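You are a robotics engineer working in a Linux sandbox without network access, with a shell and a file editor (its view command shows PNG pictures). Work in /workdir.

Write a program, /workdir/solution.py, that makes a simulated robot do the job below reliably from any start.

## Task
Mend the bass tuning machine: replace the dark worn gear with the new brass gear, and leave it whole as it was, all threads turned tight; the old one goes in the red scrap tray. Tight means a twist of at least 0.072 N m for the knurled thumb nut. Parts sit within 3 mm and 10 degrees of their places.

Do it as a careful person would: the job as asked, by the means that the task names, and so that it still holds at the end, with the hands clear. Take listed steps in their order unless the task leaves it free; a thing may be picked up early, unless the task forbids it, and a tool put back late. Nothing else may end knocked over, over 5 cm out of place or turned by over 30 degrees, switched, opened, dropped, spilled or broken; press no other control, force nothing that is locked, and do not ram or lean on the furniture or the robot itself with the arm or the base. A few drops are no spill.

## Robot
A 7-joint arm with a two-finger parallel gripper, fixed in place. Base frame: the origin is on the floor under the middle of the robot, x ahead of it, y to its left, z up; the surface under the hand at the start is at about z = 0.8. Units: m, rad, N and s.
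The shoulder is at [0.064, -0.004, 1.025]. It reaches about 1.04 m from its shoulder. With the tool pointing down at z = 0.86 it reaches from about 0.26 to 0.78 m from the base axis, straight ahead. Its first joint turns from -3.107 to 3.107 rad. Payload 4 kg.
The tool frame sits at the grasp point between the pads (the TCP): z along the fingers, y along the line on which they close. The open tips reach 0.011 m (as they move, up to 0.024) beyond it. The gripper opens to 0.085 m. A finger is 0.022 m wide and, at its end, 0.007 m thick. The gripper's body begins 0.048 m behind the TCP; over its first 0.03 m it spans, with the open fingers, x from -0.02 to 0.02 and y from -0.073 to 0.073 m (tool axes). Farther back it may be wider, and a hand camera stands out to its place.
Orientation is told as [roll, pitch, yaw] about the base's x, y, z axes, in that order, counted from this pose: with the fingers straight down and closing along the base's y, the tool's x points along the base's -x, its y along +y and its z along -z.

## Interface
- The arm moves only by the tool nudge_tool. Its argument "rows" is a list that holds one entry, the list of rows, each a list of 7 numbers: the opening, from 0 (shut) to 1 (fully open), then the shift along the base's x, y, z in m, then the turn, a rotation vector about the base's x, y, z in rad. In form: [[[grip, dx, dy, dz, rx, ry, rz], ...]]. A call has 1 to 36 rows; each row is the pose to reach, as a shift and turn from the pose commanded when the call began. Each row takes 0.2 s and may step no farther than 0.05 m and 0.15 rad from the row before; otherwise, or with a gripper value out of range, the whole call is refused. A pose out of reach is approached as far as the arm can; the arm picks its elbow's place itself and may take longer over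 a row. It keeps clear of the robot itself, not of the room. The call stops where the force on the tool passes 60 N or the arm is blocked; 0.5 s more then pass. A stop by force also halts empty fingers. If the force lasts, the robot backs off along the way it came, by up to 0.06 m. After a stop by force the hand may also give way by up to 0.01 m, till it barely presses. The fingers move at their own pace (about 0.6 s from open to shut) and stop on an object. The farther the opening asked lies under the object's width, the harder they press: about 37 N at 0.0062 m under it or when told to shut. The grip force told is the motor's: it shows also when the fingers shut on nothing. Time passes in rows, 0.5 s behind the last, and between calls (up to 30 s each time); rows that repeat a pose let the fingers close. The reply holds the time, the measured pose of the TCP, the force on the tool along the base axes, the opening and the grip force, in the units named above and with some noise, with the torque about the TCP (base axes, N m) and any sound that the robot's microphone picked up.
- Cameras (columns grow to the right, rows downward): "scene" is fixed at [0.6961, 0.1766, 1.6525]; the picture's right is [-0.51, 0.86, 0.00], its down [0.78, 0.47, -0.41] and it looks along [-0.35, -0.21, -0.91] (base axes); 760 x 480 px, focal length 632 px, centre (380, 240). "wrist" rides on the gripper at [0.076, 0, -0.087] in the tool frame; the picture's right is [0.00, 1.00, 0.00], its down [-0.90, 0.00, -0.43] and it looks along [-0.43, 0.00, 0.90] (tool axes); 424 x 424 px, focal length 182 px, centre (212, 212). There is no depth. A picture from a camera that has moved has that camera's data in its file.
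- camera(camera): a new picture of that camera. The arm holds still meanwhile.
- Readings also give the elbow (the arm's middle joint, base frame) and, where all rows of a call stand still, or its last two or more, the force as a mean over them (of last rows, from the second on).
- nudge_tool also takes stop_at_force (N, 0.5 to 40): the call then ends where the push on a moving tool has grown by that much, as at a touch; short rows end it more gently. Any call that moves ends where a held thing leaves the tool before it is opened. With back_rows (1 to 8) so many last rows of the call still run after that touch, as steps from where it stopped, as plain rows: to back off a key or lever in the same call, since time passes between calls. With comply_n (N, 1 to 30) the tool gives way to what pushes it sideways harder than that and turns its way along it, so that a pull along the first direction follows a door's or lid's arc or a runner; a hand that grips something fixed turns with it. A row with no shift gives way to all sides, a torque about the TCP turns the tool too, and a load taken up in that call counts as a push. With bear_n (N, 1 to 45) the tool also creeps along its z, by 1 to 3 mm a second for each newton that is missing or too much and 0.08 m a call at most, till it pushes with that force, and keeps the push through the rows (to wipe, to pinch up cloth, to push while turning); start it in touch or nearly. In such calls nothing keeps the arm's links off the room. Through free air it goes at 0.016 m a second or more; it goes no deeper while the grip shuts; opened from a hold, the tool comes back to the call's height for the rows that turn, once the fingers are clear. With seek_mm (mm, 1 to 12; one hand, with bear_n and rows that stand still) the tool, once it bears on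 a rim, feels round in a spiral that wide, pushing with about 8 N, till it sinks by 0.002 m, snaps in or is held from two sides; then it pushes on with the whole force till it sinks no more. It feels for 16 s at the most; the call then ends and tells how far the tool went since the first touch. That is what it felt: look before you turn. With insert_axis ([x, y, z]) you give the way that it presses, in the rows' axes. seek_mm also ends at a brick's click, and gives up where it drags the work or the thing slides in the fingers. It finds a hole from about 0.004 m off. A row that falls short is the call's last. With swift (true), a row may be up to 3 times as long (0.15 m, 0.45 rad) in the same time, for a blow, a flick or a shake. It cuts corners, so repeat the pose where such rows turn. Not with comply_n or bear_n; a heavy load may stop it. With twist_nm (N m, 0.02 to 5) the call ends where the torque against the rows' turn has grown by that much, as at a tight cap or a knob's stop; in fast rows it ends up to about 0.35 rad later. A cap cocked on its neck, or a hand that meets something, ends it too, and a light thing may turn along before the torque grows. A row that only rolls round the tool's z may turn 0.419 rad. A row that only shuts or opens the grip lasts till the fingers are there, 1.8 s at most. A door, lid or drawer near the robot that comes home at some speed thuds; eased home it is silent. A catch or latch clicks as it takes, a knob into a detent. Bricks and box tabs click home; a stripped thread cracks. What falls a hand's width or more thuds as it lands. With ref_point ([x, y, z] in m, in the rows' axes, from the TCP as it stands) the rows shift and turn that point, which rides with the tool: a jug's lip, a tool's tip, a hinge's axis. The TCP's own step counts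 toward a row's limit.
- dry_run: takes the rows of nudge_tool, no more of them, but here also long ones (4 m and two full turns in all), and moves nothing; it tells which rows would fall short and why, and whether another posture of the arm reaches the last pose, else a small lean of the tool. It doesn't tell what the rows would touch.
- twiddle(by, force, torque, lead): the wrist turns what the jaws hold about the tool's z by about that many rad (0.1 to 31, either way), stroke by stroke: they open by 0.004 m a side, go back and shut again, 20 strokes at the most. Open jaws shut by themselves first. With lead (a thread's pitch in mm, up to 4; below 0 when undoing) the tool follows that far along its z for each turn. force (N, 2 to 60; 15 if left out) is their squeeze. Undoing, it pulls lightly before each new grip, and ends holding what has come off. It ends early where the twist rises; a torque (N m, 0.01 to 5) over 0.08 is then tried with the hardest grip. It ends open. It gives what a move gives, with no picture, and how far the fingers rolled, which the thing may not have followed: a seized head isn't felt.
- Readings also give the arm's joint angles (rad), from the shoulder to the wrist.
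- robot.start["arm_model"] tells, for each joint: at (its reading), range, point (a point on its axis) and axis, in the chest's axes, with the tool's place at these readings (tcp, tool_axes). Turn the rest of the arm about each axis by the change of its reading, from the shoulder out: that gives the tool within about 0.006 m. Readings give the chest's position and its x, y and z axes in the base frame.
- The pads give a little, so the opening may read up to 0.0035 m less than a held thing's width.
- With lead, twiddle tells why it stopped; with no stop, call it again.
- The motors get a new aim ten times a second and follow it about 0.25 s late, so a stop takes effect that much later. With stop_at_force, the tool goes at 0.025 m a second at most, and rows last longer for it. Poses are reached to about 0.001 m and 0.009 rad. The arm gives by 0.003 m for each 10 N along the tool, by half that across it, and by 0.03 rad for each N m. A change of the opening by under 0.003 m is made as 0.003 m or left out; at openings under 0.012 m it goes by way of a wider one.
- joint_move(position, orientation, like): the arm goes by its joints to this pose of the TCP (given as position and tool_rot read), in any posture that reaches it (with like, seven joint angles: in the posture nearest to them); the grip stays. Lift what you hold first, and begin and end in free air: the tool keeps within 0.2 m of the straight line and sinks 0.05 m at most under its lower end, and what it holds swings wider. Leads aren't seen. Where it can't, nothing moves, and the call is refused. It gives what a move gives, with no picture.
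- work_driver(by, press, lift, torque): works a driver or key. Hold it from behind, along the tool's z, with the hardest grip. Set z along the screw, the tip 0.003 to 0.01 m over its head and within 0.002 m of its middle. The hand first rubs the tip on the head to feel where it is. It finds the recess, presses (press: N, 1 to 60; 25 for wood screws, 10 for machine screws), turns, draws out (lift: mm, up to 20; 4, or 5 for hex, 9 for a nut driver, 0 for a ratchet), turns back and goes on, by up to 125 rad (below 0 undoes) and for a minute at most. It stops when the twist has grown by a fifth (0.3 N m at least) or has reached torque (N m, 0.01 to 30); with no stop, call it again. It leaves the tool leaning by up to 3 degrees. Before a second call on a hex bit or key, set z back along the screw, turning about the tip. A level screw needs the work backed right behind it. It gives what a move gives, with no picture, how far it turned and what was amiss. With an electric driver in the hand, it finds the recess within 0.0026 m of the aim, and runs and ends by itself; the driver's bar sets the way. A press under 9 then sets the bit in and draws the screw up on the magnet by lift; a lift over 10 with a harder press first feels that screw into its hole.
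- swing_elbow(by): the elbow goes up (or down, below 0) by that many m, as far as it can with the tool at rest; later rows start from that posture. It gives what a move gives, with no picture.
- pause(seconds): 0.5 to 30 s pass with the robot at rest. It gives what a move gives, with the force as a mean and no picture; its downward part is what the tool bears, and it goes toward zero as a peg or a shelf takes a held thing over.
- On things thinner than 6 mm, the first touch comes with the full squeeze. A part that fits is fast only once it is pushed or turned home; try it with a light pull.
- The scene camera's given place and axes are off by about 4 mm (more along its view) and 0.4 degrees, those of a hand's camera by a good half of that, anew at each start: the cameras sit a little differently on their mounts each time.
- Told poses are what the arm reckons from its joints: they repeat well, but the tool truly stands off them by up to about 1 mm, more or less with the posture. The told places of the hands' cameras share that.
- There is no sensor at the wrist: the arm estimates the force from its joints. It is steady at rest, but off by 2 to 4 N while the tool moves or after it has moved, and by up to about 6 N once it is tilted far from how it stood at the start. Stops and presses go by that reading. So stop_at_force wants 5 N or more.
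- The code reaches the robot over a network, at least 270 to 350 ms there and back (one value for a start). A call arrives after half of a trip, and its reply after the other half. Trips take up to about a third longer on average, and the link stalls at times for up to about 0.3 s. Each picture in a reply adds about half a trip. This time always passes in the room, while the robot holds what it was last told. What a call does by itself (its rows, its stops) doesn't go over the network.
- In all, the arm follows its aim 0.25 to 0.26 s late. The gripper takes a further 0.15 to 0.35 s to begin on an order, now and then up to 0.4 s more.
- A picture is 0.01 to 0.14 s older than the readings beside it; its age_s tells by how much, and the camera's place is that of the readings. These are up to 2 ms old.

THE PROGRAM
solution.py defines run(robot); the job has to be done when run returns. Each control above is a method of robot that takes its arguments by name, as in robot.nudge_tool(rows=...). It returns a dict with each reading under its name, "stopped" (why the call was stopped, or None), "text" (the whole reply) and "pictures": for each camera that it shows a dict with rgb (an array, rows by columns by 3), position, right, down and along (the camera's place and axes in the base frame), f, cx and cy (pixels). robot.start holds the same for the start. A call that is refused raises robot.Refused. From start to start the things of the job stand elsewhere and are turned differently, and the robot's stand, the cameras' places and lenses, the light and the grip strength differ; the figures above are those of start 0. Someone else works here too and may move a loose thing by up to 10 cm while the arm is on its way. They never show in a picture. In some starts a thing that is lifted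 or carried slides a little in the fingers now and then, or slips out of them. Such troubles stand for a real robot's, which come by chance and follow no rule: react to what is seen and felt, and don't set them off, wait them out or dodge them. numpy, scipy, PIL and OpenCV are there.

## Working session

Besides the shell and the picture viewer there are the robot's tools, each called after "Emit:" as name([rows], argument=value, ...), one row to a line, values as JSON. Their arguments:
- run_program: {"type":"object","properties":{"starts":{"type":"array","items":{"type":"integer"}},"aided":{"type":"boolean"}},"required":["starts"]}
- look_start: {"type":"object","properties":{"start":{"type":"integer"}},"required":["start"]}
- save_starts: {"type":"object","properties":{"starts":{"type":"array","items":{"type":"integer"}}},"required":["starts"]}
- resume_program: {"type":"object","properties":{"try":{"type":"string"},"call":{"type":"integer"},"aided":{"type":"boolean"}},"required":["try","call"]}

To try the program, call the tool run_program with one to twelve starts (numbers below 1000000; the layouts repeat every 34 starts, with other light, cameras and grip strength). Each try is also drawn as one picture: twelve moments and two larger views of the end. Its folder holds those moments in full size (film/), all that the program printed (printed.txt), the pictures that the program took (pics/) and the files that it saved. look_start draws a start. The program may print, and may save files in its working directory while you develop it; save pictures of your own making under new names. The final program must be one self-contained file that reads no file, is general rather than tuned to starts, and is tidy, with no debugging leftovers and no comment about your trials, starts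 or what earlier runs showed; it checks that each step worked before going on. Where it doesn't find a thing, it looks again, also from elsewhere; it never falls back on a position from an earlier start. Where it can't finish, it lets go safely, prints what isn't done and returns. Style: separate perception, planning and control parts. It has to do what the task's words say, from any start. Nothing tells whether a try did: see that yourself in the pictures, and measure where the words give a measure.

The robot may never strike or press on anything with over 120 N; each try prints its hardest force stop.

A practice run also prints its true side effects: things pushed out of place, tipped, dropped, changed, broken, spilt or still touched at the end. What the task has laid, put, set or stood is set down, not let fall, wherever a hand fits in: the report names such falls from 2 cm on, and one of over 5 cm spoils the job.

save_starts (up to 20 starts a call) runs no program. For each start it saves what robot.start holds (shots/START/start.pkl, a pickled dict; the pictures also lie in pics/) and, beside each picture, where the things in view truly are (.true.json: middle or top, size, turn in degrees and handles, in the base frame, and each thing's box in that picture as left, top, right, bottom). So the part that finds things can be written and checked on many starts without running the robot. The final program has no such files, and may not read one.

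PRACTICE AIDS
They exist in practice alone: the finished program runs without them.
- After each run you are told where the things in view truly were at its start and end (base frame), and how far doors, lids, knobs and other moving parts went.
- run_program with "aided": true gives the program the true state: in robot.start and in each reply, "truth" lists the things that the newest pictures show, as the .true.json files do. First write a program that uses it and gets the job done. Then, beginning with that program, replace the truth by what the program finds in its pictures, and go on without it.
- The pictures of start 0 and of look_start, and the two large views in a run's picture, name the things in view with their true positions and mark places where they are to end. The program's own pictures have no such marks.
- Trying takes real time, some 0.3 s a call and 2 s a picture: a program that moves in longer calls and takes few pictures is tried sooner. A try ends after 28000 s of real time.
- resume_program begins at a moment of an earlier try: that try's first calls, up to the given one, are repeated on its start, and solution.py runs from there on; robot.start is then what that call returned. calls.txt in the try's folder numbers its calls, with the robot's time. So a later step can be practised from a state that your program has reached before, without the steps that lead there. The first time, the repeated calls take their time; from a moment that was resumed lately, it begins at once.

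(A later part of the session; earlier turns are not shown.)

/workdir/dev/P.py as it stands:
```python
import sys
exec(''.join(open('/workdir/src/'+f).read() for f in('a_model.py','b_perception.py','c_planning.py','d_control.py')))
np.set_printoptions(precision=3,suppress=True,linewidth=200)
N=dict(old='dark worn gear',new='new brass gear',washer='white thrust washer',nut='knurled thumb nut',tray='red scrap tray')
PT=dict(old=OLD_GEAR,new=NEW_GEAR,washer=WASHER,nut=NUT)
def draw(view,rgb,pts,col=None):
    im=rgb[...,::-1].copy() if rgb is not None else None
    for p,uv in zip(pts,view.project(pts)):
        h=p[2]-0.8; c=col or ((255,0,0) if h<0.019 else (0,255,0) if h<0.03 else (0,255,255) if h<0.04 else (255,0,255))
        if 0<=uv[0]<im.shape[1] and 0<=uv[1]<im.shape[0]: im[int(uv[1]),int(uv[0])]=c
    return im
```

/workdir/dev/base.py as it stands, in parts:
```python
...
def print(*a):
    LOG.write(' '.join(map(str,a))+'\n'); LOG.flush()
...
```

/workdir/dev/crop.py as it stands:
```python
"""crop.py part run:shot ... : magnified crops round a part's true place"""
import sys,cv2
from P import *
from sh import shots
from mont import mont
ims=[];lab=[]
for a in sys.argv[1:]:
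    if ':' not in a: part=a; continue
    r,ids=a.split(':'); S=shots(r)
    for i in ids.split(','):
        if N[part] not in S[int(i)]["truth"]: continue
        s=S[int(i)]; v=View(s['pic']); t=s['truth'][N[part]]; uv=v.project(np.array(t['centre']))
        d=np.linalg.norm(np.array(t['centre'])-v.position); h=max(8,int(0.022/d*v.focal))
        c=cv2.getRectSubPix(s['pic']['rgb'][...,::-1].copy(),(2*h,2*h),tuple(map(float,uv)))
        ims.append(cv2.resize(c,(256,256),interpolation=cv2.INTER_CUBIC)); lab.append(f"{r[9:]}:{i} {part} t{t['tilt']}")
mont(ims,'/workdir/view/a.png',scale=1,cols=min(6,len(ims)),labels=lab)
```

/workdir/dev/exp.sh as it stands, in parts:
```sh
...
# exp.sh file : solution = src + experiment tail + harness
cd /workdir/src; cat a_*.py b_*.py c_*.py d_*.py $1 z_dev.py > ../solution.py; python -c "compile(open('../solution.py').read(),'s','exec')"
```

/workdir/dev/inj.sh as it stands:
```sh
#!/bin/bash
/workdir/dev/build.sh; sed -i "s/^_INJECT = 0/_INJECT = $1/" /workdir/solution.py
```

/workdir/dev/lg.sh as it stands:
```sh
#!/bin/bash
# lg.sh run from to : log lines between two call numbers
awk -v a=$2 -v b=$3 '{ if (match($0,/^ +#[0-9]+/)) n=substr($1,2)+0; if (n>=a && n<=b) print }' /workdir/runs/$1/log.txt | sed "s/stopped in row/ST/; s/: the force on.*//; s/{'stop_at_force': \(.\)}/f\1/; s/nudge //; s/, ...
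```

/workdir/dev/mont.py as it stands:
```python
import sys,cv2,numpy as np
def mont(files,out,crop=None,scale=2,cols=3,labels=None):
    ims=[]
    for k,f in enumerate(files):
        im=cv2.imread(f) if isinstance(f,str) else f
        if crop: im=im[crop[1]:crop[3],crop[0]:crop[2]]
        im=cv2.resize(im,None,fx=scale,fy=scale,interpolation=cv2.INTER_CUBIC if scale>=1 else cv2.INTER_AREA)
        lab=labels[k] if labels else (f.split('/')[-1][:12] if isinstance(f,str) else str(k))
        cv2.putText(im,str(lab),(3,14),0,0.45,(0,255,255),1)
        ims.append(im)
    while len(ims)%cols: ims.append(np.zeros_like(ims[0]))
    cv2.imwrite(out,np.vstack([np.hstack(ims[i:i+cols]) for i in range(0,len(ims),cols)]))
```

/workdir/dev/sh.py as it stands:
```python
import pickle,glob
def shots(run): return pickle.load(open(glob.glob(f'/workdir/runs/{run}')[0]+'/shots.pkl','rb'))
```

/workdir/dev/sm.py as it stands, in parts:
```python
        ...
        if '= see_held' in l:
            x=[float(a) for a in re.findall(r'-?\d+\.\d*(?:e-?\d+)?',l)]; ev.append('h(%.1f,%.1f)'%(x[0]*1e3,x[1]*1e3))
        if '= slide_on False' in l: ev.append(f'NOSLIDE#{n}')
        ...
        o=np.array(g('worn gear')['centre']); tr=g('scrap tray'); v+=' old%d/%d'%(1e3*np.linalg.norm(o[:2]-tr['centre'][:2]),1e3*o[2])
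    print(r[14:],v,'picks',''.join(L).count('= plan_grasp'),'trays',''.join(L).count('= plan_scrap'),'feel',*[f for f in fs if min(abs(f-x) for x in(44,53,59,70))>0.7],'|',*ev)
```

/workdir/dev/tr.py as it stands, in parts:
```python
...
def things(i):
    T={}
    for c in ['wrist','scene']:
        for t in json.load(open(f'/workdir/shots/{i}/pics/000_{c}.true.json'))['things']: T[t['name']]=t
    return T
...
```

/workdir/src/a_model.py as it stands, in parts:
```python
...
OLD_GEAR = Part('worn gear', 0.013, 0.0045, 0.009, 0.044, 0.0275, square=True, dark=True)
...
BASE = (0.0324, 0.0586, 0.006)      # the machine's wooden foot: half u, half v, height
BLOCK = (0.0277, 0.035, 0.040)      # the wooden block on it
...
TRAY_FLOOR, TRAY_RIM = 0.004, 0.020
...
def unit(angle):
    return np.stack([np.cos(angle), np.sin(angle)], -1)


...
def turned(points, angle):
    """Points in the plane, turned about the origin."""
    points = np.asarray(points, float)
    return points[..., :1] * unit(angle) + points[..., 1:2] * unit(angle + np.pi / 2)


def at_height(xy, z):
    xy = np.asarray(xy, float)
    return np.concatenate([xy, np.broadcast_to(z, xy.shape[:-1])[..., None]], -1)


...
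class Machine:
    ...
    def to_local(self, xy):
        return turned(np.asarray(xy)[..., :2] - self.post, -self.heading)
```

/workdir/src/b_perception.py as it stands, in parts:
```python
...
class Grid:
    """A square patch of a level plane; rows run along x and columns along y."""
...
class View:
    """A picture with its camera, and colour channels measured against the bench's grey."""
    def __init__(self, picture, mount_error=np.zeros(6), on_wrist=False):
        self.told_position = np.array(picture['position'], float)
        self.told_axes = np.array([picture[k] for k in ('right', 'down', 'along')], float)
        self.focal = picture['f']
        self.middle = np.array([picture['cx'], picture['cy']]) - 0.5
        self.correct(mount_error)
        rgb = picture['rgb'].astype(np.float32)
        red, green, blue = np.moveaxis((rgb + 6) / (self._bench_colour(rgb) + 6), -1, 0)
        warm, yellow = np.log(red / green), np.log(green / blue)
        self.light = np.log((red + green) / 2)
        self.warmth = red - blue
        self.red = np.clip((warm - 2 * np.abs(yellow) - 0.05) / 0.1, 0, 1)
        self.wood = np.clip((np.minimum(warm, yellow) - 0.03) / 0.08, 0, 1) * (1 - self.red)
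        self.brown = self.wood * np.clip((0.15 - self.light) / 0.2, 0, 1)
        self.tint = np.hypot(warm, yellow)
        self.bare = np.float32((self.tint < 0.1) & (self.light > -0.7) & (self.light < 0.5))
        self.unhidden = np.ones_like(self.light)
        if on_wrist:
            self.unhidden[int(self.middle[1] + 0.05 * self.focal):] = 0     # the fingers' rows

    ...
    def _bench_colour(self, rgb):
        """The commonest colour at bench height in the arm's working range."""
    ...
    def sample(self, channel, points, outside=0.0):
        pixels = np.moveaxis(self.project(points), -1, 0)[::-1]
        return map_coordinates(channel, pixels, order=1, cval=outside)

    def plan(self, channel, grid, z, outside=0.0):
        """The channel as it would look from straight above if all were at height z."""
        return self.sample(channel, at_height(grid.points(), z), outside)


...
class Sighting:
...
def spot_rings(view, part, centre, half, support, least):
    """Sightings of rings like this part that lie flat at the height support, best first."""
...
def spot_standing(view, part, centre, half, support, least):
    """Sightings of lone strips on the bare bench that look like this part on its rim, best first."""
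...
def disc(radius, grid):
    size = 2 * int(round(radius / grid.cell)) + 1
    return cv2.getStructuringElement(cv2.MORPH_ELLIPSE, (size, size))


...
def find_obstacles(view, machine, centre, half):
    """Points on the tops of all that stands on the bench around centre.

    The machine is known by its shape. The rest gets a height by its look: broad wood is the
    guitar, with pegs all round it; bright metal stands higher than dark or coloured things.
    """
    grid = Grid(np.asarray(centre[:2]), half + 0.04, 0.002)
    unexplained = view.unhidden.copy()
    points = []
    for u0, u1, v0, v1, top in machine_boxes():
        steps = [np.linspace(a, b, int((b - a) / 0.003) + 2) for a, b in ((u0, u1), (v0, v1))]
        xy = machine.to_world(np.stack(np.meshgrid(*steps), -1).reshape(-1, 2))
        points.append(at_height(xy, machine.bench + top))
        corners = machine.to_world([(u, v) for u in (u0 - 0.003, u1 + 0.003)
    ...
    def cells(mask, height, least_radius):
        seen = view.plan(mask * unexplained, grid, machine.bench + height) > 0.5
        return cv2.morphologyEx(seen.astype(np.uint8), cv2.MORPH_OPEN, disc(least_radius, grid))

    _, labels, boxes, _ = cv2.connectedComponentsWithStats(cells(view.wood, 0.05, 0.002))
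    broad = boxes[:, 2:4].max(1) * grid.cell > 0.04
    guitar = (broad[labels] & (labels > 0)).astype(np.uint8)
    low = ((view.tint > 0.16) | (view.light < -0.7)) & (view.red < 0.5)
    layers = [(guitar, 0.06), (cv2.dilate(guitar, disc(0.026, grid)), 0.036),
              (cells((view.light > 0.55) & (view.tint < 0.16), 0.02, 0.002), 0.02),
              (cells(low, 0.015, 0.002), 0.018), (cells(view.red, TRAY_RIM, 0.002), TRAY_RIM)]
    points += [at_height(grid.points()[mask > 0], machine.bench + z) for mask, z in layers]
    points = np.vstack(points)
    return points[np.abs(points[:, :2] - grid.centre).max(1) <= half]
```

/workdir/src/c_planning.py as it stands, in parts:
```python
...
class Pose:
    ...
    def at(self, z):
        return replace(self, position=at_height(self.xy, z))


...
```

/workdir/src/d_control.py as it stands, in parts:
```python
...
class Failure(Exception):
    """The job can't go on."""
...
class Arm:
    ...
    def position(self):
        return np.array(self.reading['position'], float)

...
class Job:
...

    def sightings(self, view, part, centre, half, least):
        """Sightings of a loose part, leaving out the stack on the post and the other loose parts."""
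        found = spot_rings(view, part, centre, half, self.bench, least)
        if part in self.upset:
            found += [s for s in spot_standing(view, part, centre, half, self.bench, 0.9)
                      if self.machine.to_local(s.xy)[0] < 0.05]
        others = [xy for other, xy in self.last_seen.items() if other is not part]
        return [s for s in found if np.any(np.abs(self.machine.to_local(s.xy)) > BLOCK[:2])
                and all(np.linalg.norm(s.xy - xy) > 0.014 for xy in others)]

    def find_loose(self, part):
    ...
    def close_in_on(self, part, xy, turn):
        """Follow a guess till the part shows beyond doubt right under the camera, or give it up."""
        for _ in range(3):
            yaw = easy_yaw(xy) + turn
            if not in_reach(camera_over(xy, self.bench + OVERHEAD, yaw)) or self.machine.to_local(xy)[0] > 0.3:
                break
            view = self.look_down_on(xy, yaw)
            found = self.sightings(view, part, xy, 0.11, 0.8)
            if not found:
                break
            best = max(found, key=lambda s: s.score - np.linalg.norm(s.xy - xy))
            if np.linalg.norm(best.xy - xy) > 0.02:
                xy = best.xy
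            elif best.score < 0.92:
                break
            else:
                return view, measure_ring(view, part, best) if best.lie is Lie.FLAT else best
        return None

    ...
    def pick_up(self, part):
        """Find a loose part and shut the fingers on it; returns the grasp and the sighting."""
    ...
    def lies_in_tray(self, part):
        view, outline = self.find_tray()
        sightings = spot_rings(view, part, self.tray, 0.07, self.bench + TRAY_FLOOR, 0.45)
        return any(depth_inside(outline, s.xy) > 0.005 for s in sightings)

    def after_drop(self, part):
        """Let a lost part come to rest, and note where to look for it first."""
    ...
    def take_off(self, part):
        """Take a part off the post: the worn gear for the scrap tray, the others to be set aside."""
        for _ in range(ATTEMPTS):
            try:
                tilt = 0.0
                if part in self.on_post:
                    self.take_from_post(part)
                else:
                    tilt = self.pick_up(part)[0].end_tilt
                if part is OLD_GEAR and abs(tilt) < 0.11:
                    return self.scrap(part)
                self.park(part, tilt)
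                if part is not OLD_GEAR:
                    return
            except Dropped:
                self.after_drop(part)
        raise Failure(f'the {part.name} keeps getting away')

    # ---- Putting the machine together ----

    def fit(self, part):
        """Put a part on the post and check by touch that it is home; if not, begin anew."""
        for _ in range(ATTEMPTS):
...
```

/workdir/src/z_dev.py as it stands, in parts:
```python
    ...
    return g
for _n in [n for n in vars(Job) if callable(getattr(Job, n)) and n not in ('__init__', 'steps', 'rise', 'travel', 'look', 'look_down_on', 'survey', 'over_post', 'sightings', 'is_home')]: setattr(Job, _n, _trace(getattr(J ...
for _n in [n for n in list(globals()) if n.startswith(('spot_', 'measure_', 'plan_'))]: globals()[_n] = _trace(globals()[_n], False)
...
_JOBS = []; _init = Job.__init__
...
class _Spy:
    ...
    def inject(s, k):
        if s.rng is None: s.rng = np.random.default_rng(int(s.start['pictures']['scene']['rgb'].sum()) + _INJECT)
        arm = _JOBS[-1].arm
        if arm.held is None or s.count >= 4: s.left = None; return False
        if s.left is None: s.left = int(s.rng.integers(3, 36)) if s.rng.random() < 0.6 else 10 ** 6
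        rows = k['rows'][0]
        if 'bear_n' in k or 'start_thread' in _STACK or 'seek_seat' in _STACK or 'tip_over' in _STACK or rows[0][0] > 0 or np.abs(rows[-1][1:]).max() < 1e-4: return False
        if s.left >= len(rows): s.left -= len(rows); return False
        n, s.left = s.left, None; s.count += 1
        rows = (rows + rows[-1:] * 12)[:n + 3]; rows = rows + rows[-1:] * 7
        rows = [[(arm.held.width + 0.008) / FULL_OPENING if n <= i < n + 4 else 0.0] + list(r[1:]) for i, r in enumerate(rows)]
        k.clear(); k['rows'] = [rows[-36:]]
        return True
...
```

Emit:
run_program(starts=[13,22,24,25,28,29], aided=true)

```text
start 13: the program ran to its end; ended at 953 s after 277 calls; force stops 0; side effects: none; picture: runs/024_start13/film.png
truly, at the start (base frame, m): new brass gear middle [0.568, 0.02, 0.805], turned 0.0 degrees; knurled thumb nut middle [0.665, 0.02, 0.864], turned -90.0 degrees; dark worn gear middle [0.665, 0.02, 0.848], turned -90.0 degrees; scrap top [0.673, 0.164, 0.804], turned -111.0 degrees
truly, at the end (base frame, m): new brass gear middle [0.665, 0.02, 0.848], turned -2.0 degrees; white thrust washer middle [0.665, 0.02, 0.856], turned -106.0 degrees; knurled thumb nut middle [0.665, 0.02, 0.864], turned 137.0 degrees; dark worn gear middle [0.675, 0.165, 0.808], turned -90.0 degrees; scrap top [0.673, 0.164, 0.804], turned -111.0 degrees; red scrap tray middle [0.673, 0.164, 0.81], turned -111.0 degrees; third tuning peg middle [0.748, 0.117, 0.833], turned to -0.0 degrees (shut 0.0, open 360.0); second tuning peg middle [0.748, 0.151, 0.833], turned to -0.0 degrees (shut 0.0, open 360.0); first tuning peg middle [0.748, 0.185, 0.833], turned to -0.0 degrees (shut 0.0, open 360.0);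 black test probe middle [0.795, -0.02, 0.806], turned -90.0 degrees; red test probe middle [0.795, -0.1, 0.806], turned -90.0 degrees; fourth string post middle [0.821, 0.185, 0.857], turned to 0.0 degrees (shut 0.0, open 360.0); nine volt battery middle [0.748, -0.2, 0.808], turned 180.0 degrees; sixth tuning peg middle [0.852, 0.117, 0.833], turned to 0.0 degrees (shut 0.0, open 360.0); fifth tuning peg middle [0.852, 0.151, 0.833], turned to 0.0 degrees (shut 0.0, open 360.0); fourth tuning peg middle [0.852, 0.185, 0.833], turned to 0.0 degrees (shut 0.0, open 360.0)
truly, parts that move: third tuning peg turns from 0 (shut) to 360 (open) degrees: -0 at the start, -0 to -0 on the way, -0 at the end; second tuning peg turns from 0 (shut) to 360 (open) degrees: -0 at the start, -0 to -0 on the way, -0 at the end; first tuning peg turns from 0 (shut) to 360 (open) degrees: -0 at the start, -0 to -0 on the way, -0 at the end; sixth tuning peg turns from 0 (shut) to 360 (open) degrees: 0 at the start, 0 to 0 on the way, 0 at the end; fourth string post turns from 0 (shut) to 360 (open) degrees: 0 at the start, 0 to 0 on the way, 0 at the end; fifth tuning peg turns from 0 (shut) to 360 (open) degrees: 0 at the start, 0 to 0 on the way, 0 at the end; fourth tuning peg turns from 0 (shut) to 360 (open) degrees: 0 at the start, 0 to 0 on the way, 0 at the end; third string post turns from 0 (shut) to 360 (open) degrees: -0 at the start, -0 to -0 on the way, -0 at the end
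Done: the brass gear is in, the nut is tight and the worn gear lies in the tray.

start 22: the program ran to its end; ended at 540 s after 167 calls; force stops 0; side effects: none; picture: runs/024_start22/film.png
truly, at the start (base frame, m): new brass gear middle [0.604, -0.167, 0.805], turned -149.0 degrees; white thrust washer middle [0.715, -0.13, 0.856], turned -90.0 degrees; knurled thumb nut middle [0.715, -0.13, 0.864], turned -90.0 degrees; dark worn gear middle [0.715, -0.13, 0.848], turned -90.0 degrees; scrap top [0.706, 0.114, 0.804], turned -80.0 degrees; red scrap tray middle [0.706, 0.114, 0.81], turned -80.0 degrees; first tuning peg middle [0.798, 0.035, 0.833], turned to -0.0 degrees (shut 0.0, open 360.0); second tuning peg middle [0.798, 0.001, 0.833], turned to -0.0 degrees (shut 0.0, open 360.0); third tuning peg middle [0.798, -0.033, 0.833], turned to -0.0 degrees (shut 0.0, open 360.0); cork-faced neck rest middle [0.85, 0.15, 0.818], turned -90.0 degrees
truly, at the end (base frame, m): new brass gear middle [0.604, -0.167, 0.805], turned -149.0 degrees; white thrust washer middle [0.635, -0.25, 0.803], turned -65.0 degrees; knurled thumb nut middle [0.605, -0.081, 0.805], turned -81.0 degrees; dark worn gear middle [0.708, 0.113, 0.808], turned -89.0 degrees; scrap top [0.706, 0.114, 0.804], turned -80.0 degrees; third tuning peg middle [0.798, -0.033, 0.833], turned to -0.0 degrees (shut 0.0, open 360.0); second tuning peg middle [0.798, 0.001, 0.833], turned to -0.0 degrees (shut 0.0, open 360.0); first tuning peg middle [0.798, 0.035, 0.833], turned to -0.0 degrees (shut 0.0, open 360.0); red scrap tray middle [0.706, 0.114, 0.81], turned -80.0 degrees; black test probe middle [0.845, -0.17, 0.806], turned -90.0 degrees; red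 test probe middle [0.845, -0.25, 0.806], turned -90.0 degrees; nine volt battery middle [0.798, -0.35, 0.808], turned 180.0 degrees; sixth tuning peg middle [0.902, -0.033, 0.833], turned to 0.0 degrees (shut 0.0, open 360.0); fifth tuning peg middle [0.902, 0.001, 0.833], turned to 0.0 degrees (shut 0.0, open 360.0); fourth tuning peg middle [0.902, 0.035, 0.833], turned to 0.0 degrees (shut 0.0, open 360.0); cork-faced neck rest middle [0.85, 0.15, 0.818], turned -90.0 degrees
truly, parts that move: first tuning peg turns from 0 (shut) to 360 (open) degrees: -0 at the start, -0 to -0 on the way, -0 at the end; second tuning peg turns from 0 (shut) to 360 (open) degrees: -0 at the start, -0 to -0 on the way, -0 at the end; third tuning peg turns from 0 (shut) to 360 (open) degrees: -0 at the start, -0 to -0 on the way, -0 at the end; sixth tuning peg turns from 0 (shut) to 360 (open) degrees: 0 at the start, 0 to 0 on the way, 0 at the end; fifth tuning peg turns from 0 (shut) to 360 (open) degrees: 0 at the start, 0 to 0 on the way, 0 at the end; fourth tuning peg turns from 0 (shut) to 360 (open) degrees: 0 at the start, 0 to 0 on the way, 0 at the end; first string post turns from 0 (shut) to 360 (open) degrees: -0 at the start, -0 to -0 on the way, -0 at the end; sixth string post turns from 0 (shut) to 360 (open) degrees: 0 at the start, 0 to 0 on the way, 0 at the end
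Stopped: the hand finds no room round the worn gear. Not done: put the worn gear in the scrap tray; fit the brass gear; fit the washer; fit the thumb nut and turn it tight.

start 24: the program ran to its end; ended at 814 s after 228 calls; force stops 0; side effects: none; picture: runs/024_start24/film.png
truly, at the start (base frame, m): new brass gear middle [0.466, -0.092, 0.805], turned 56.0 degrees; white thrust washer middle [0.565, -0.08, 0.856], turned -90.0 degrees; knurled thumb nut middle [0.565, -0.08, 0.864], turned -90.0 degrees; dark worn gear middle [0.565, -0.08, 0.848], turned -90.0 degrees; scrap top [0.571, 0.067, 0.804], turned -79.0 degrees; nine volt battery middle [0.648, -0.3, 0.808], turned 180.0 degrees; white index card middle [0.63, -0.44, 0.8], turned -90.0 degrees; red test probe middle [0.695, -0.2, 0.806], turned -90.0 degrees; cream spare pickup middle [0.74, -0.31, 0.807], turned -82.0 degrees; maple finish sample middle [0.67, -0.58, 0.806], turned -86.0 degrees; black test probe middle [0.695, -0.12, 0.806], turned -90.0 degrees
truly, at the end (base frame, m): new brass gear middle [0.565, -0.08, 0.848], turned 90.0 degrees; white thrust washer middle [0.565, -0.08, 0.856], turned -58.0 degrees; knurled thumb nut middle [0.565, -0.08, 0.864], turned -166.0 degrees; dark worn gear middle [0.571, 0.065, 0.808], turned -90.0 degrees; scrap top [0.571, 0.067, 0.804], turned -79.0 degrees; red scrap tray middle [0.571, 0.067, 0.81], turned -79.0 degrees; third tuning peg middle [0.648, 0.017, 0.833], turned to -0.0 degrees (shut 0.0, open 360.0); second tuning peg middle [0.648, 0.051, 0.833], turned to -0.0 degrees (shut 0.0, open 360.0); first tuning peg middle [0.648, 0.085, 0.833], turned to -0.0 degrees (shut 0.0, open 360.0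); black test probe middle [0.695, -0.12, 0.806], turned -90.0 degrees; red test probe middle [0.695, -0.2, 0.806], turned -90.0 degrees; sixth tuning peg middle [0.752, 0.017, 0.833], turned to 0.0 degrees (shut 0.0, open 360.0); fifth tuning peg middle [0.752, 0.051, 0.833], turned to 0.0 degrees (shut 0.0, open 360.0); fourth tuning peg middle [0.752, 0.085, 0.833], turned to 0.0 degrees (shut 0.0, open 360.0); cork-faced neck rest middle [0.7, 0.2, 0.818], turned -90.0 degrees
truly, parts that move: third tuning peg turns from 0 (shut) to 360 (open) degrees: -0 at the start, -0 to -0 on the way, -0 at the end; second tuning peg turns from 0 (shut) to 360 (open) degrees: -0 at the start, -0 to -0 on the way, -0 at the end; first tuning peg turns from 0 (shut) to 360 (open) degrees: -0 at the start, -0 to -0 on the way, -0 at the end; sixth tuning peg turns from 0 (shut) to 360 (open) degrees: 0 at the start, 0 to 0 on the way, 0 at the end; fifth tuning peg turns from 0 (shut) to 360 (open) degrees: 0 at the start, 0 to 0 on the way, 0 at the end; fourth tuning peg turns from 0 (shut) to 360 (open) degrees: 0 at the start, 0 to 0 on the way, 0 at the end; third string post turns from 0 (shut) to 360 (open) degrees: -0 at the start, -0 to -0 on the way, -0 at the end; first string post turns from 0 (shut) to 360 (open) degrees: -0 at the start, -0 to -0 on the way, -0 at the end
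Done: the brass gear is in, the nut is tight and the worn gear lies in the tray.

start 25: the program ran to its end; ended at 908 s after 284 calls; force stops 0; side effects: none; picture: runs/024_start25/film.png
truly, at the start (base frame, m): new brass gear middle [0.652, -0.192, 0.805], turned 82.0 degrees; knurled thumb nut middle [0.615, -0.03, 0.864], turned -90.0 degrees; dark worn gear middle [0.615, -0.03, 0.848], turned -90.0 degrees; scrap top [0.675, 0.104, 0.804], turned -86.0 degrees
truly, at the end (base frame, m): new brass gear middle [0.615, -0.03, 0.848], turned 88.0 degrees; white thrust washer middle [0.615, -0.03, 0.856], turned -80.0 degrees; knurled thumb nut middle [0.615, -0.03, 0.864], turned -68.0 degrees; dark worn gear middle [0.663, 0.112, 0.808], turned -90.0 degrees; scrap top [0.675, 0.104, 0.804], turned -86.0 degrees; third tuning peg middle [0.698, 0.067, 0.833], turned to -0.0 degrees (shut 0.0, open 360.0); second tuning peg middle [0.698, 0.101, 0.833], turned to -0.0 degrees (shut 0.0, open 360.0); red scrap tray middle [0.675, 0.104, 0.81], turned -86.0 degrees; first tuning peg middle [0.698, 0.135, 0.833], turned to -0.0 degrees (shut 0.0, open 360.0); black test probe middle [0.745, -0.07, 0.806], turned -90.0 degrees; red test probe middle [0.745, -0.15, 0.806], turned -90.0 degrees; nine volt battery middle [0.698, -0.25, 0.808], turned 180.0 degrees; sixth tuning peg middle [0.802, 0.067, 0.833], turned to 0.0 degrees (shut 0.0, open 360.0); fifth tuning peg middle [0.802, 0.101, 0.833], turned to 0.0 degrees (shut 0.0, open 360.0); fourth tuning peg middle [0.802, 0.135, 0.833], turned to 0.0 degrees (shut 0.0, open 360.0); cork-faced neck rest middle [0.75, 0.25, 0.818], turned -90.0 degrees
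truly, parts that move: third tuning peg turns from 0 (shut) to 360 (open) degrees: -0 at the start, -0 to -0 on the way, -0 at the end; second tuning peg turns from 0 (shut) to 360 (open) degrees: -0 at the start, -0 to -0 on the way, -0 at the end; first tuning peg turns from 0 (shut) to 360 (open) degrees: -0 at the start, -0 to -0 on the way, -0 at the end; sixth tuning peg turns from 0 (shut) to 360 (open) degrees: 0 at the start, 0 to 0 on the way, 0 at the end; fifth tuning peg turns from 0 (shut) to 360 (open) degrees: 0 at the start, 0 to 0 on the way, 0 at the end; fourth tuning peg turns from 0 (shut) to 360 (open) degrees: 0 at the start, 0 to 0 on the way, 0 at the end; third string post turns from 0 (shut) to 360 (open) degrees: -0 at the start, -0 to -0 on the way, -0 at the end; sixth string post turns from 0 (shut) to 360 (open) degrees: 0 at the start, 0 to 0 on the way, 0 at the end
Done: the brass gear is in, the nut is tight and the worn gear lies in the tray.

start 28: the program ran to its end; ended at 491 s after 142 calls; force stops 0; side effects: gr worn was dropped, not set down; picture: runs/024_start28/film.png
truly, at the start (base frame, m): new brass gear middle [0.614, -0.23, 0.805], turned 179.0 degrees; knurled thumb nut middle [0.615, -0.08, 0.864], turned -90.0 degrees; dark worn gear middle [0.615, -0.08, 0.848], turned -90.0 degrees; scrap top [0.647, 0.057, 0.804], turned -77.0 degrees
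truly, at the end (base frame, m): new brass gear middle [0.614, -0.23, 0.805], turned 179.0 degrees; white thrust washer middle [0.516, 0.0, 0.803], turned -89.0 degrees; knurled thumb nut middle [0.506, -0.08, 0.805], turned -89.0 degrees; dark worn gear middle [0.602, -0.024, 0.813], turned -91.0 degrees; scrap top [0.647, 0.057, 0.804], turned -77.0 degrees; red scrap tray middle [0.647, 0.057, 0.81], turned -77.0 degrees; third tuning peg middle [0.698, 0.017, 0.833], turned to -0.0 degrees (shut 0.0, open 360.0); second tuning peg middle [0.698, 0.051, 0.833], turned to -0.0 degrees (shut 0.0, open 360.0); first tuning peg middle [0.698, 0.085, 0.833], turned to -0.0 degrees (shut 0.0, open 360.0); black test probe middle [0.745, -0.12, 0.806], turned -90.0 degrees; red test probe middle [0.745, -0.2, 0.806], turned -90.0 degrees; nine volt battery middle [0.698, -0.3, 0.808], turned 180.0 degrees
truly, parts that move: third tuning peg turns from 0 (shut) to 360 (open) degrees: -0 at the start, -0 to -0 on the way, -0 at the end; second tuning peg turns from 0 (shut) to 360 (open) degrees: -0 at the start, -0 to -0 on the way, -0 at the end; first tuning peg turns from 0 (shut) to 360 (open) degrees: -0 at the start, -0 to -0 on the way, -0 at the end; control plate tone knob turns from 0 (shut) to 300 (open) degrees: 0 at the start, 0 to 0 on the way, 0 at the end; third string post turns from 0 (shut) to 360 (open) degrees: -0 at the start, -0 to -0 on the way, -0 at the end; sixth string post turns from 0 (shut) to 360 (open) degrees: 0 at the start, 0 to 0 on the way, 0 at the end; fifth string post turns from 0 (shut) to 360 (open) degrees: 0 at the start, 0 to 0 on the way, 0 at the end; sixth tuning peg turns from 0 (shut) to 360 (open) degrees: 0 at the start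, 0 to 0 on the way, 0 at the end
Stopped: the worn gear is nowhere to be seen. Not done: put the worn gear in the scrap tray; fit the brass gear; fit the washer; fit the thumb nut and turn it tight.

start 29: the program ran to its end; ended at 388 s after 89 calls; force stops 0; side effects: none; picture: runs/024_start29/film.png
truly, at the start (base frame, m): new brass gear middle [0.604, -0.204, 0.805], turned -38.0 degrees; white thrust washer middle [0.615, -0.03, 0.856], turned -90.0 degrees; knurled thumb nut middle [0.615, -0.03, 0.864], turned -90.0 degrees; dark worn gear middle [0.615, -0.03, 0.848], turned -90.0 degrees; scrap top [0.632, 0.264, 0.804], turned -122.0 degrees
truly, at the end (base frame, m): new brass gear middle [0.604, -0.204, 0.805], turned -38.0 degrees; white thrust washer middle [0.515, -0.109, 0.803], turned -89.0 degrees; knurled thumb nut middle [0.505, -0.03, 0.805], turned -111.0 degrees; dark worn gear middle [0.626, 0.255, 0.808], turned -88.0 degrees; scrap top [0.632, 0.264, 0.804], turned -122.0 degrees; third tuning peg middle [0.698, 0.067, 0.833], turned to -0.0 degrees (shut 0.0, open 360.0); second tuning peg middle [0.698, 0.101, 0.833], turned to -0.0 degrees (shut 0.0, open 360.0); first tuning peg middle [0.698, 0.135, 0.833], turned to -0.0 degrees (shut 0.0, open 360.0); black test probe middle [0.745, -0.07, 0.806], turned -90.0 degrees; red test probe middle [0.745, -0.15, 0.806], turned -90.0 degrees; sixth tuning peg middle [0.802, 0.067, 0.833], turned to 0.0 degrees (shut 0.0, open 360.0); red scrap tray middle [0.632, 0.264, 0.81], turned -122.0 degrees; fifth tuning peg middle [0.802, 0.101, 0.833], turned to 0.0 degrees (shut 0.0, open 360.0); fourth tuning peg middle [0.802, 0.135, 0.833], turned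 to 0.0 degrees (shut 0.0, open 360.0); cork-faced neck rest middle [0.75, 0.25, 0.818], turned -90.0 degrees
truly, parts that move: third tuning peg turns from 0 (shut) to 360 (open) degrees: -0 at the start, -0 to -0 on the way, -0 at the end; second tuning peg turns from 0 (shut) to 360 (open) degrees: -0 at the start, -0 to -0 on the way, -0 at the end; sixth tuning peg turns from 0 (shut) to 360 (open) degrees: 0 at the start, 0 to 0 on the way, 0 at the end; first tuning peg turns from 0 (shut) to 360 (open) degrees: -0 at the start, -0 to -0 on the way, -0 at the end; fifth tuning peg turns from 0 (shut) to 360 (open) degrees: 0 at the start, 0 to 0 on the way, 0 at the end; fourth tuning peg turns from 0 (shut) to 360 (open) degrees: 0 at the start, 0 to 0 on the way, 0 at the end; third string post turns from 0 (shut) to 360 (open) degrees: -0 at the start, -0 to -0 on the way, -0 at the end; sixth string post turns from 0 (shut) to 360 (open) degrees: 0 at the start, 0 to 0 on the way, 0 at the end
Stopped: the hand finds no room round the worn gear. Not done: put the worn gear in the scrap tray; fit the brass gear; fit the washer; fit the thumb nut and turn it tight.
```

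```bash
cd /workdir/dev; cat > slips.py <<'EOF'
import glob,re,sys,numpy as np
np.set_printoptions(precision=3,suppress=True)
for r in sorted(sum([glob.glob(f'/workdir/runs/{p}*') for p in sys.argv[1:]],[])):
    try: L=open(r+'/log.txt').read().split('\n')
    except: continue
    P=lambda l:np.array(eval(re.search(r' t \S+ (\[.*?\])',l).group(1)))
    m=[l for l in L if 'measure_machine' in l]
    if not m: continue
    x=[float(a) for a in re.findall(r'-?\d+\.\d*',m[-1])[:3]]; post=np.array(x[:2]); h=np.radians(x[2]); R=np.array([[np.cos(h),np.sin(h)],[-np.sin(h),np.cos(h)]])
    loc=lambda p:np.round(1e3*np.r_[R@(p[:2]-post),p[2]-.8]).astype(int)
    for i,l in enumerate(L):
        if l.startswith('> '): step=l[2:]
        if 'left the tool' in l:
            key={'nut':'nut','washer':'washer','worn':'old','brass':'new'}; k=[v for a,v in key.items() if a in step][0]
            nxt=[re.search(k+r'(\[.*?\])/(\S+)',q) for q in L[i:] if 'SHOT' in q]; nxt=[q for q in nxt if q][:1]
            j=[n for n in range(i+1,len(L)) if L[n].startswith('> ') or 'left the tool' in L[n]][:1] or [len(L)]
            seg='\n'.join(L[i:j[0]]); fs=re.search(r'= feel_stack (\S+)',seg)
            print(r[14:],l.split()[0],'inj' if 'INJ' in l else 'REAL',step[:3],k,'at',loc(P(l)),'lands',*([loc(np.array(eval(nxt[0].group(1)))),nxt[0].group(2)] if nxt else ['?']),'feel',fs and fs.group(1),'looks',len(re.findall('> close_in_on',seg)),'picks',seg.count('= plan_grasp'),'FAIL' if 'Failure' in seg else '')
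EOF
python slips.py 024; sed -i "s/(x\[0\]\*1e3,x\[1\]\*1e3))/(x[0]*1e3,x[1]*1e3) if np.hypot(*x[:2])>.0015 else '') if x else ev.append('hNone')/; s/print(r\[14:\],v/ev=[e for e in ev if e]; print(r[14:],v/" sm.py; python sm.py 024 | cut -c1-400
```

```text
024_start13 #33 inj tak nut at [-130    1  105] lands [-153   19    8] 51/90 feel 0.0596 looks 6 picks 1 
024_start13 #67 inj tak nut at [-186    0  105] lands [ -93 -112    5] 119/0 feel 0.0593 looks 2 picks 1 
024_start13 #94 inj tak nut at [-99 -90  37] lands [-101  -91    5] 125/0 feel 0.0594 looks 1 picks 1 
024_start13 #120 inj tak nut at [-100  -89   43] lands [-100  -89    5] 133/0 feel 0.0596 looks 1 picks 1 
024_start22 #39 inj tak nut at [-110   50   45] lands [-110   50    5] -99/0 feel 0.0592 looks 1 picks 1 
024_start22 #65 inj tak nut at [-110   50   35] lands [-110   50    5] -91/0 feel 0.0591 looks 1 picks 1 
024_start22 #109 inj tak washer at [ -80 -120   54] lands [ -79 -122    3] -87/0 feel 0.0532 looks 1 picks 1 
024_start22 #153 inj tak old at [ -8 244  43] lands [ -7 243   8] -89/0 feel 0.0442 looks 1 picks 1 FAIL
024_start24 #125 inj fit washer at [ 0  0 80] lands [-186    1   83] -68/0 feel 0.0566 looks 0 picks 0 
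024_start24 #152 inj fit washer at [-150  -30   31] lands [-149  -30    3] -68/0 feel 0.0532 looks 1 picks 1 
024_start24 #178 inj fit washer at [ 1  0 98] lands [ 0  0 56] -57/0 feel 0.0594 looks 0 picks 0 
024_start25 #39 inj tak nut at [-110    0   53] lands [-109    0    5] -99/0 feel 0.0591 looks 1 picks 1 
024_start25 #65 inj tak nut at [-110    0   47] lands [-131  -24    8] -121/90 feel 0.0590 looks 1 picks 1 
024_start25 #91 inj tak nut at [-109   17  105] lands [-32 125   5] -45/0 feel 0.0591 looks 1 picks 1 
024_start25 #117 inj tak nut at [-110    0   38] lands [-111   -5    5] -55/0 feel 0.0591 looks 1 picks 1 
024_start28 #36 inj tak nut at [-110    0  104] lands [-149   -1    5] -100/0 feel 0.0590 looks 1 picks 1 
024_start28 #93 inj tak old at [ 0  0 97] lands [-12  55  13] -91/0 feel 0.0528 looks 0 picks 0 
024_start28 #111 inj tak old at [-22  85 110] lands [-12  55  13] -91/0 feel 0.0441 looks 1 picks 0 FAIL
024_start29 #75 inj tak old at [  9 286  50] lands [ 10 285   8] -88/0 feel 0.0440 looks 1 picks 1 FAIL
024_start13 END gear-2 old2/808 picks 7 trays 1 feel 59.8 | SLIP#33off [nut] drop#33 SLIP#67off [nut] drop#67 SLIP#94off [nut] drop#94 SLIP#120off [nut] drop#120 h(1.8,0.2) h(1.8,0.0) h(1.8,-0.3)
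024_start22 END BAD-new brass[-111.  -37.  -43.]/0 BAD-washer[ -80. -120.  -53.]/0 BAD-thumb nut[-110.   49.  -60.]/0 gear+31 old2/808 picks 4 trays 1 feel | SLIP#39off [nut] drop#39 SLIP#65off [nut] drop#65 SLIP#109off [washer] drop#109 SLIP#153off [worn] drop#153 !! pick_up Failure('the hand finds no room round the worn gear') !! take_off Failure('the hand finds no room round the worn gear')
024_start24 END gear+0 old2/808 picks 4 trays 1 feel 56.6 56.5 56.5 | h(1.6,-0.6) h(1.5,-0.5) SLIP#125fit [washer] drop#125 SLIP#152fit [washer] drop#152 h(0.9,-1.4) SLIP#178fit [washer] drop#178
024_start25 END gear-2 old14/808 picks 8 trays 1 feel | SLIP#39off [nut] drop#39 SLIP#65off [nut] drop#65 SLIP#91off [nut] drop#91 SLIP#117off [nut] drop#117 h(1.7,0.4)
024_start28 END BAD-new brass[  -1. -150.  -43.]/0 BAD-washer[-99.  80. -53.]/0 BAD-thumb nut[-109.    0.  -60.]/0 gear-1 old92/813 picks 1 trays 0 feel | SLIP#36off [nut] drop#36 SLIP#93off [worn] drop#93 SLIP#111off [worn] drop#111 !! find_loose Failure('the worn gear is nowhere to be seen') !! pick_up Failure('the worn gear is nowhere to be seen') !! take_off Failure('the worn gear is nowhere t
024_start29 END BAD-new brass[ -11. -174.  -43.]/0 BAD-washer[-100.  -79.  -53.]/0 BAD-thumb nut[-110.    0.  -60.]/0 gear-38 old10/808 picks 1 trays 1 feel 70.8 | SLIP#75off [worn] drop#75 !! pick_up Failure('the hand finds no room round the worn gear') !! take_off Failure('the hand finds no room round the worn gear')
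```

```bash
cd /workdir/dev; ./lg.sh 024_start28 111 122 150 | grep -v "^    #[0-9]*  t"; python crop.py old 024_start28:11,12,13,14,15,16
```

```text
!! find_tray Dropped()
!! scrap Dropped()
>> after_drop [worn gear]
    #112 pause {'seconds': 1.5} t 439.5 [0.5917,0.0061,0.9098] [0.004,0.004,-3.136] F [1.5,0.4,1.2] w 0.0 19.7   
>>> feel_stack []
    #116 f5 t 450.6 [0.6144,-0.0792,0.8675] [-0.002,-0.002,-3.136] F [-0.5,-0.4,2.2] w 0.0121 0.1  ST 22
    #117 f5 t 452.2 [0.6146,-0.0792,0.8675] [-0.002,0.0,-3.136] F [0.9,0.1,2.0] w 0.0121 0.1  ST 3
  = feel_stack 0.0441
>> pick_up [worn gear]
>>> find_loose [worn gear]
>>>> close_in_on [worn gear [0.5917 0.0061]]
    #121 SHOT12 wrist old[0.602,-0.024,0.813]/-91/0 new[0.614,-0.23,0.805]/179/0 washer[0.516,0.0,0.803]/-89/0 nut[0.506,-0.08,0.805]/-89/0 tray[0.647
  = spot_rings []
  = spot_standing []
    #122 SHOT13 scene old[0.602,-0.024,0.813]/-91/0 new[0.614,-0.23,0.805]/179/0 washer[0.516,0.0,0.803]/-89/0 nut[0.506,-0.08,0.805]/-89/0 tray[0.647
  = spot_rings []
  = spot_standing []
```

View /workdir/view/a.png

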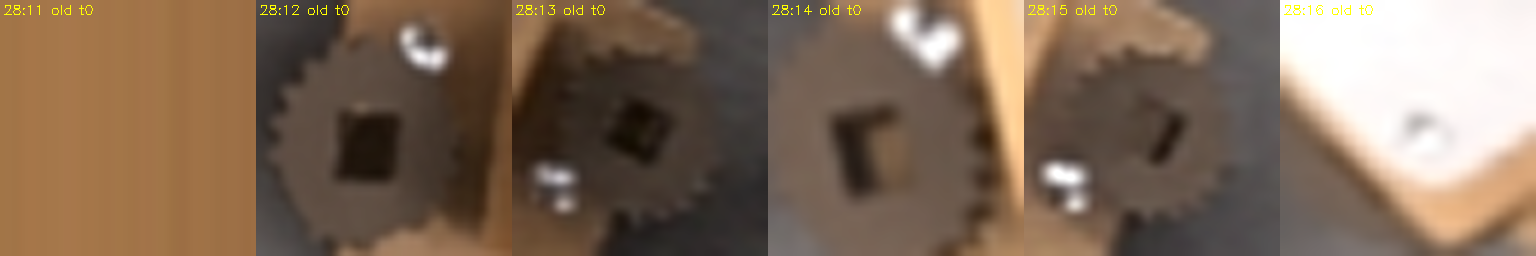

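```bash
cd /workdir/dev; cat > t12.py <<'EOF'
from P import *
from sh import shots
from mont import mont
import pickle,glob
L=[('024_start28',12),('024_start28',13),('024_start28',14)]
for r in('024_start22','024_start29','018_start31','018_start18','023_start3','023_start27'):
    S=shots(r); L+=[(r,i) for i,s in enumerate(S) if s['tag'] in('close_in_on','find_loose','RIM') and s['cam']=='wrist' and N['old'] in s['truth'] and np.linalg.norm(np.array(s['truth'][N['old']]['centre'][:2])-s['pic']['position'][:2])<0.03 and s['truth'][N['old']]['centre'][2]<.82][:1]
rows=[[],[],[],[]]
for r,i in L:
    s=shots(r)[i]; v=View(s['pic']); c=np.array(s['truth'][N['old']]['centre']); g=Grid(c[:2],0.03,0.0005)
    rgb=s['pic']['rgb'].astype(np.float32); R,G,B=np.moveaxis((rgb+6)/(v._bench_colour(rgb)+6),-1,0); y=np.log(G/B); w=np.log(R/G)
    for j,(ch,lo,hi) in enumerate(((v.light,-1,0.6),(y,0,0.6),(w,0,0.6),(v.brown,0,1))):
        a=v.plan(ch,g,c[2]+0.004); rows[j].append(cv2.applyColorMap(cv2.resize(np.uint8(np.clip((a-lo)/(hi-lo),0,1)*255),(170,170)),cv2.COLORMAP_JET))
    p=at_height(c[:2]+0.009*unit(np.arange(16)*np.pi/8),c[2]+0.004); print(r,i,[np.percentile(v.sample(ch,p),[10,50,90]).round(2) for ch in(v.light,y,w)],[round(x.score,2) for x in spot_rings(v,OLD_GEAR,c,0.02,0.8,0.2)])
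mont(sum(rows,[]),'/workdir/view/a.png',scale=1,cols=len(L),labels=['']*99)
EOF
python t12.py
```

```text
024_start28 12 [array([-0.82, -0.5 , -0.44]), array([0.13, 0.14, 0.25]), array([0.12, 0.15, 0.23])] [np.float32(0.38), np.float32(0.32)]
024_start28 13 [array([-0.78, -0.58, -0.5 ]), array([0.15, 0.16, 0.19]), array([0.13, 0.15, 0.16])] [np.float32(0.38), np.float32(0.37)]
024_start28 14 [array([-0.49, -0.33, -0.04]), array([0.06, 0.14, 0.18]), array([0.07, 0.13, 0.17])] [np.float32(0.57)]
024_start22 19 [array([-0.45, -0.4 , -0.33]), array([0.1 , 0.13, 0.14]), array([0.13, 0.16, 0.39])] [np.float32(1.0)]
024_start29 10 [array([-0.32, -0.28, -0.24]), array([0.11, 0.13, 0.15]), array([0.12, 0.13, 0.14])] [np.float32(1.0)]
018_start31 12 [array([-0.43, -0.42, -0.39]), array([0.12, 0.13, 0.13]), array([0.12, 0.13, 0.13])] [np.float32(1.0)]
023_start3 28 [array([-0.31, -0.24, -0.21]), array([0.1 , 0.11, 0.12]), array([0.11, 0.11, 0.12])] [np.float32(1.0)]
023_start27 24 [array([-0.57, -0.4 , -0.37]), array([0.08, 0.12, 0.15]), array([0.07, 0.1 , 0.12])] [np.float32(1.0)]
```

View /workdir/view/a.png

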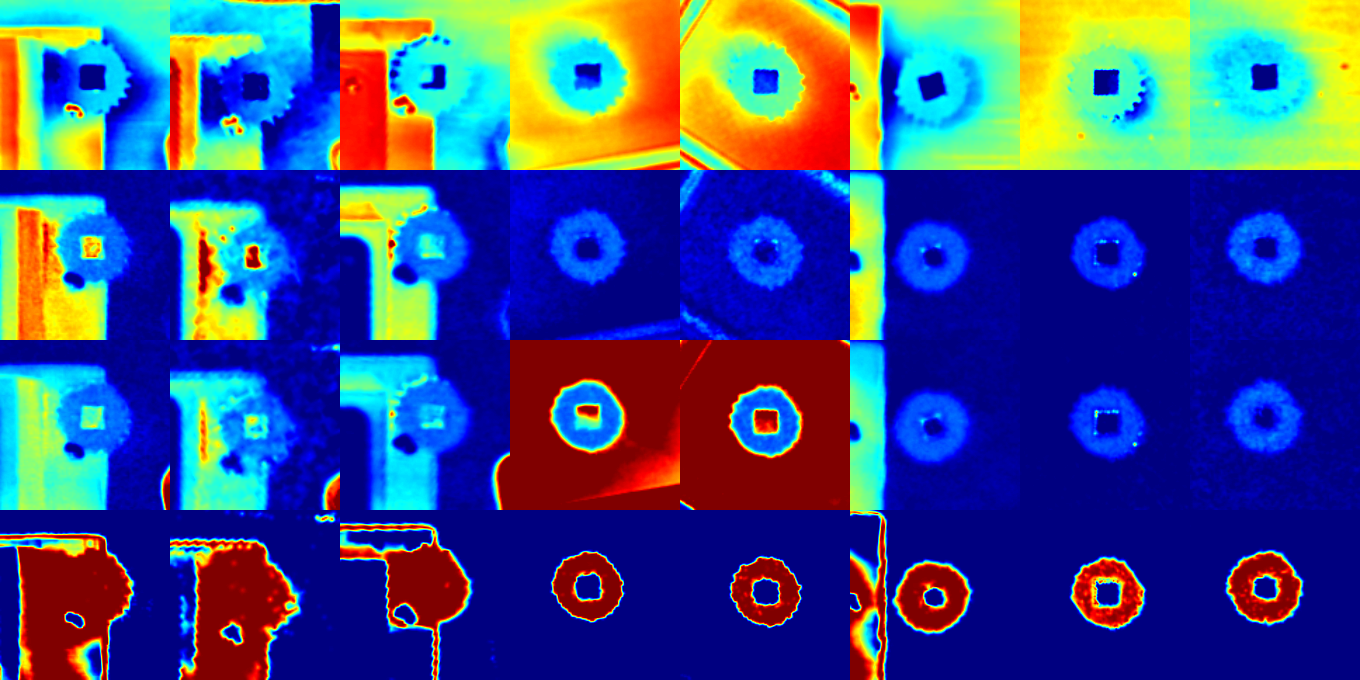

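```bash
cd /workdir/src; python - <<'EOF'
def edit(f,pairs):
    d=open(f).read()
    for a,b in pairs:
        assert d.count(a)==1,a
        d=d.replace(a,b)
    open(f,'w').write(d)
edit('b_perception.py',[
("""        self.brown = self.wood * np.clip((0.15 - self.light) / 0.2, 0, 1)
""","""        self.brown = (self.wood * np.clip((0.15 - self.light) / 0.2, 0, 1)
                      * np.clip((0.28 - yellow) / 0.08, 0, 1))
"""),
("""    layers = [(guitar, 0.06),""","""    red = cv2.morphologyEx(cells(view.red, TRAY_RIM, 0.002), cv2.MORPH_CLOSE, disc(0.016, grid))
    walls = red - cv2.erode(red, disc(0.006, grid))
    layers = [(guitar, 0.06),"""),
("(cells(view.red, TRAY_RIM, 0.002), TRAY_RIM)]","(walls, TRAY_RIM)]"),
("""    guitar, with pegs all round it; bright metal stands higher than dark or coloured things.
""","""    guitar, with pegs all round it; red is a tray, with walls round a free floor; bright metal
    stands higher than dark or coloured things.
"""),
])
edit('a_model.py',[
("""        return turned(np.asarray(xy)[..., :2] - self.post, -self.heading)
""","""        return turned(np.asarray(xy)[..., :2] - self.post, -self.heading)

    def covers(self, xy, box):
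        return np.all(np.abs(self.to_local(xy)) < box[:2])
""")])
edit('d_control.py',[
("""        return [s for s in found if np.any(np.abs(self.machine.to_local(s.xy)) > BLOCK[:2])
                and all(np.linalg.norm(s.xy - xy) > 0.014 for xy in others)]
""","""        return [replace(s, support=self.bench + BASE[2]) if self.machine.covers(s.xy, BASE) else s
                for s in found if not self.machine.covers(s.xy, BLOCK)
                and all(np.linalg.norm(s.xy - xy) > 0.014 for xy in others)]
"""),
("""            found += [s for s in spot_standing(view, part, centre, half, self.bench, 0.9)
                      if self.machine.to_local(s.xy)[0] < 0.05]
""","""            found += [s for s in spot_standing(view, part, centre, half, self.bench, 0.88)
                      if not self.among_clutter(s.xy)]
"""),
("""    def sightings(self,""","""    def among_clutter(self, xy):
        \"\"\"Beyond the machine lie other people's things, some of which look like a part.\"\"\"
        return self.machine.to_local(xy)[0] > 0.05

    def sightings(self,"""),
("found = self.sightings(view, part, xy, 0.11, 0.8)","found = self.sightings(view, part, xy, 0.11, 0.72)"),
("elif best.score < 0.92:","elif best.score < 0.92 and self.among_clutter(best.xy):"),
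("""                else:
                    tilt = self.pick_up(part)[0].end_tilt
""","""                else:
                    tilt = self.pick_up(part)[0].end_tilt
"""),
("""            except Dropped:
                self.after_drop(part)
        raise Failure(f'the {part.name} keeps getting away')
""","""            except Dropped:
                self.after_drop(part)
            except Failure:
                if part is OLD_GEAR and part in self.upset and not self.arm.held and self.lies_in_tray(part):
                    return      # it fell into a corner of the tray where no hand fits
                raise
        raise Failure(f'the {part.name} keeps getting away')
"""),
])
edit('z_dev.py',[("'sightings'","'sightings', 'among_clutter'"),
("""        if s.left >= len(rows): s.left -= len(rows); return False
""","""        if _INJECT > 100 and s.left < 1000:
            if s.left >= 0: s.left = -1; s.at = (s.rng.uniform(-0.012, 0.06), 'take_off' in _STACK)
            P = arm.aim.position + np.array(rows)[:, 1:4]; d = np.linalg.norm(P[:, :2] - _JOBS[-1].machine.post, axis=1)
            e = np.where(d > 0.003, d, (P[:, 2] - 0.905) * 0.5)
            hit = np.flatnonzero(e > s.at[0] if s.at[1] else e < s.at[0])
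            if not len(hit) or d.min() > 0.1 and s.at[1]: return False
            goal = np.array(rows[hit[0]]); prev = np.array(rows[hit[0] - 1]) if hit[0] else np.zeros(7); e0 = e[hit[0] - 1] if hit[0] else (lambda d0: d0 if d0 > 0.003 else (arm.aim.position[2] - 0.905) * 0.5)(np.linalg.norm(arm.aim.xy - _JOBS[-1].machine.post))
            f = np.clip((s.at[0] - e0) / (e[hit[0]] - e0 + 1e-9), 0, 1)
            rows = rows[:hit[0]] + [(prev + f * (goal - prev)).tolist()]; s.left = max(len(rows) - 2, 0)
        if s.left >= len(rows): s.left -= len(rows); return False
"""),("s.count >= 4","s.count >= 5")])
EOF
cd ../dev; python t12.py | cut -c1-20,100-; ./inj.sh 101
```

```text
024_start28 12 [arra [np.float32(0.99)]
024_start28 13 [arra [np.float32(0.97)]
024_start28 14 [arra [np.float32(0.96)]
024_start22 19 [arra [np.float32(1.0)]
024_start29 10 [arra [np.float32(1.0)]
018_start31 12 [arra [np.float32(1.0)]
023_start3 28 [array[np.float32(1.0)]
023_start27 24 [arra [np.float32(1.0)]
1426 ../solution.py
```

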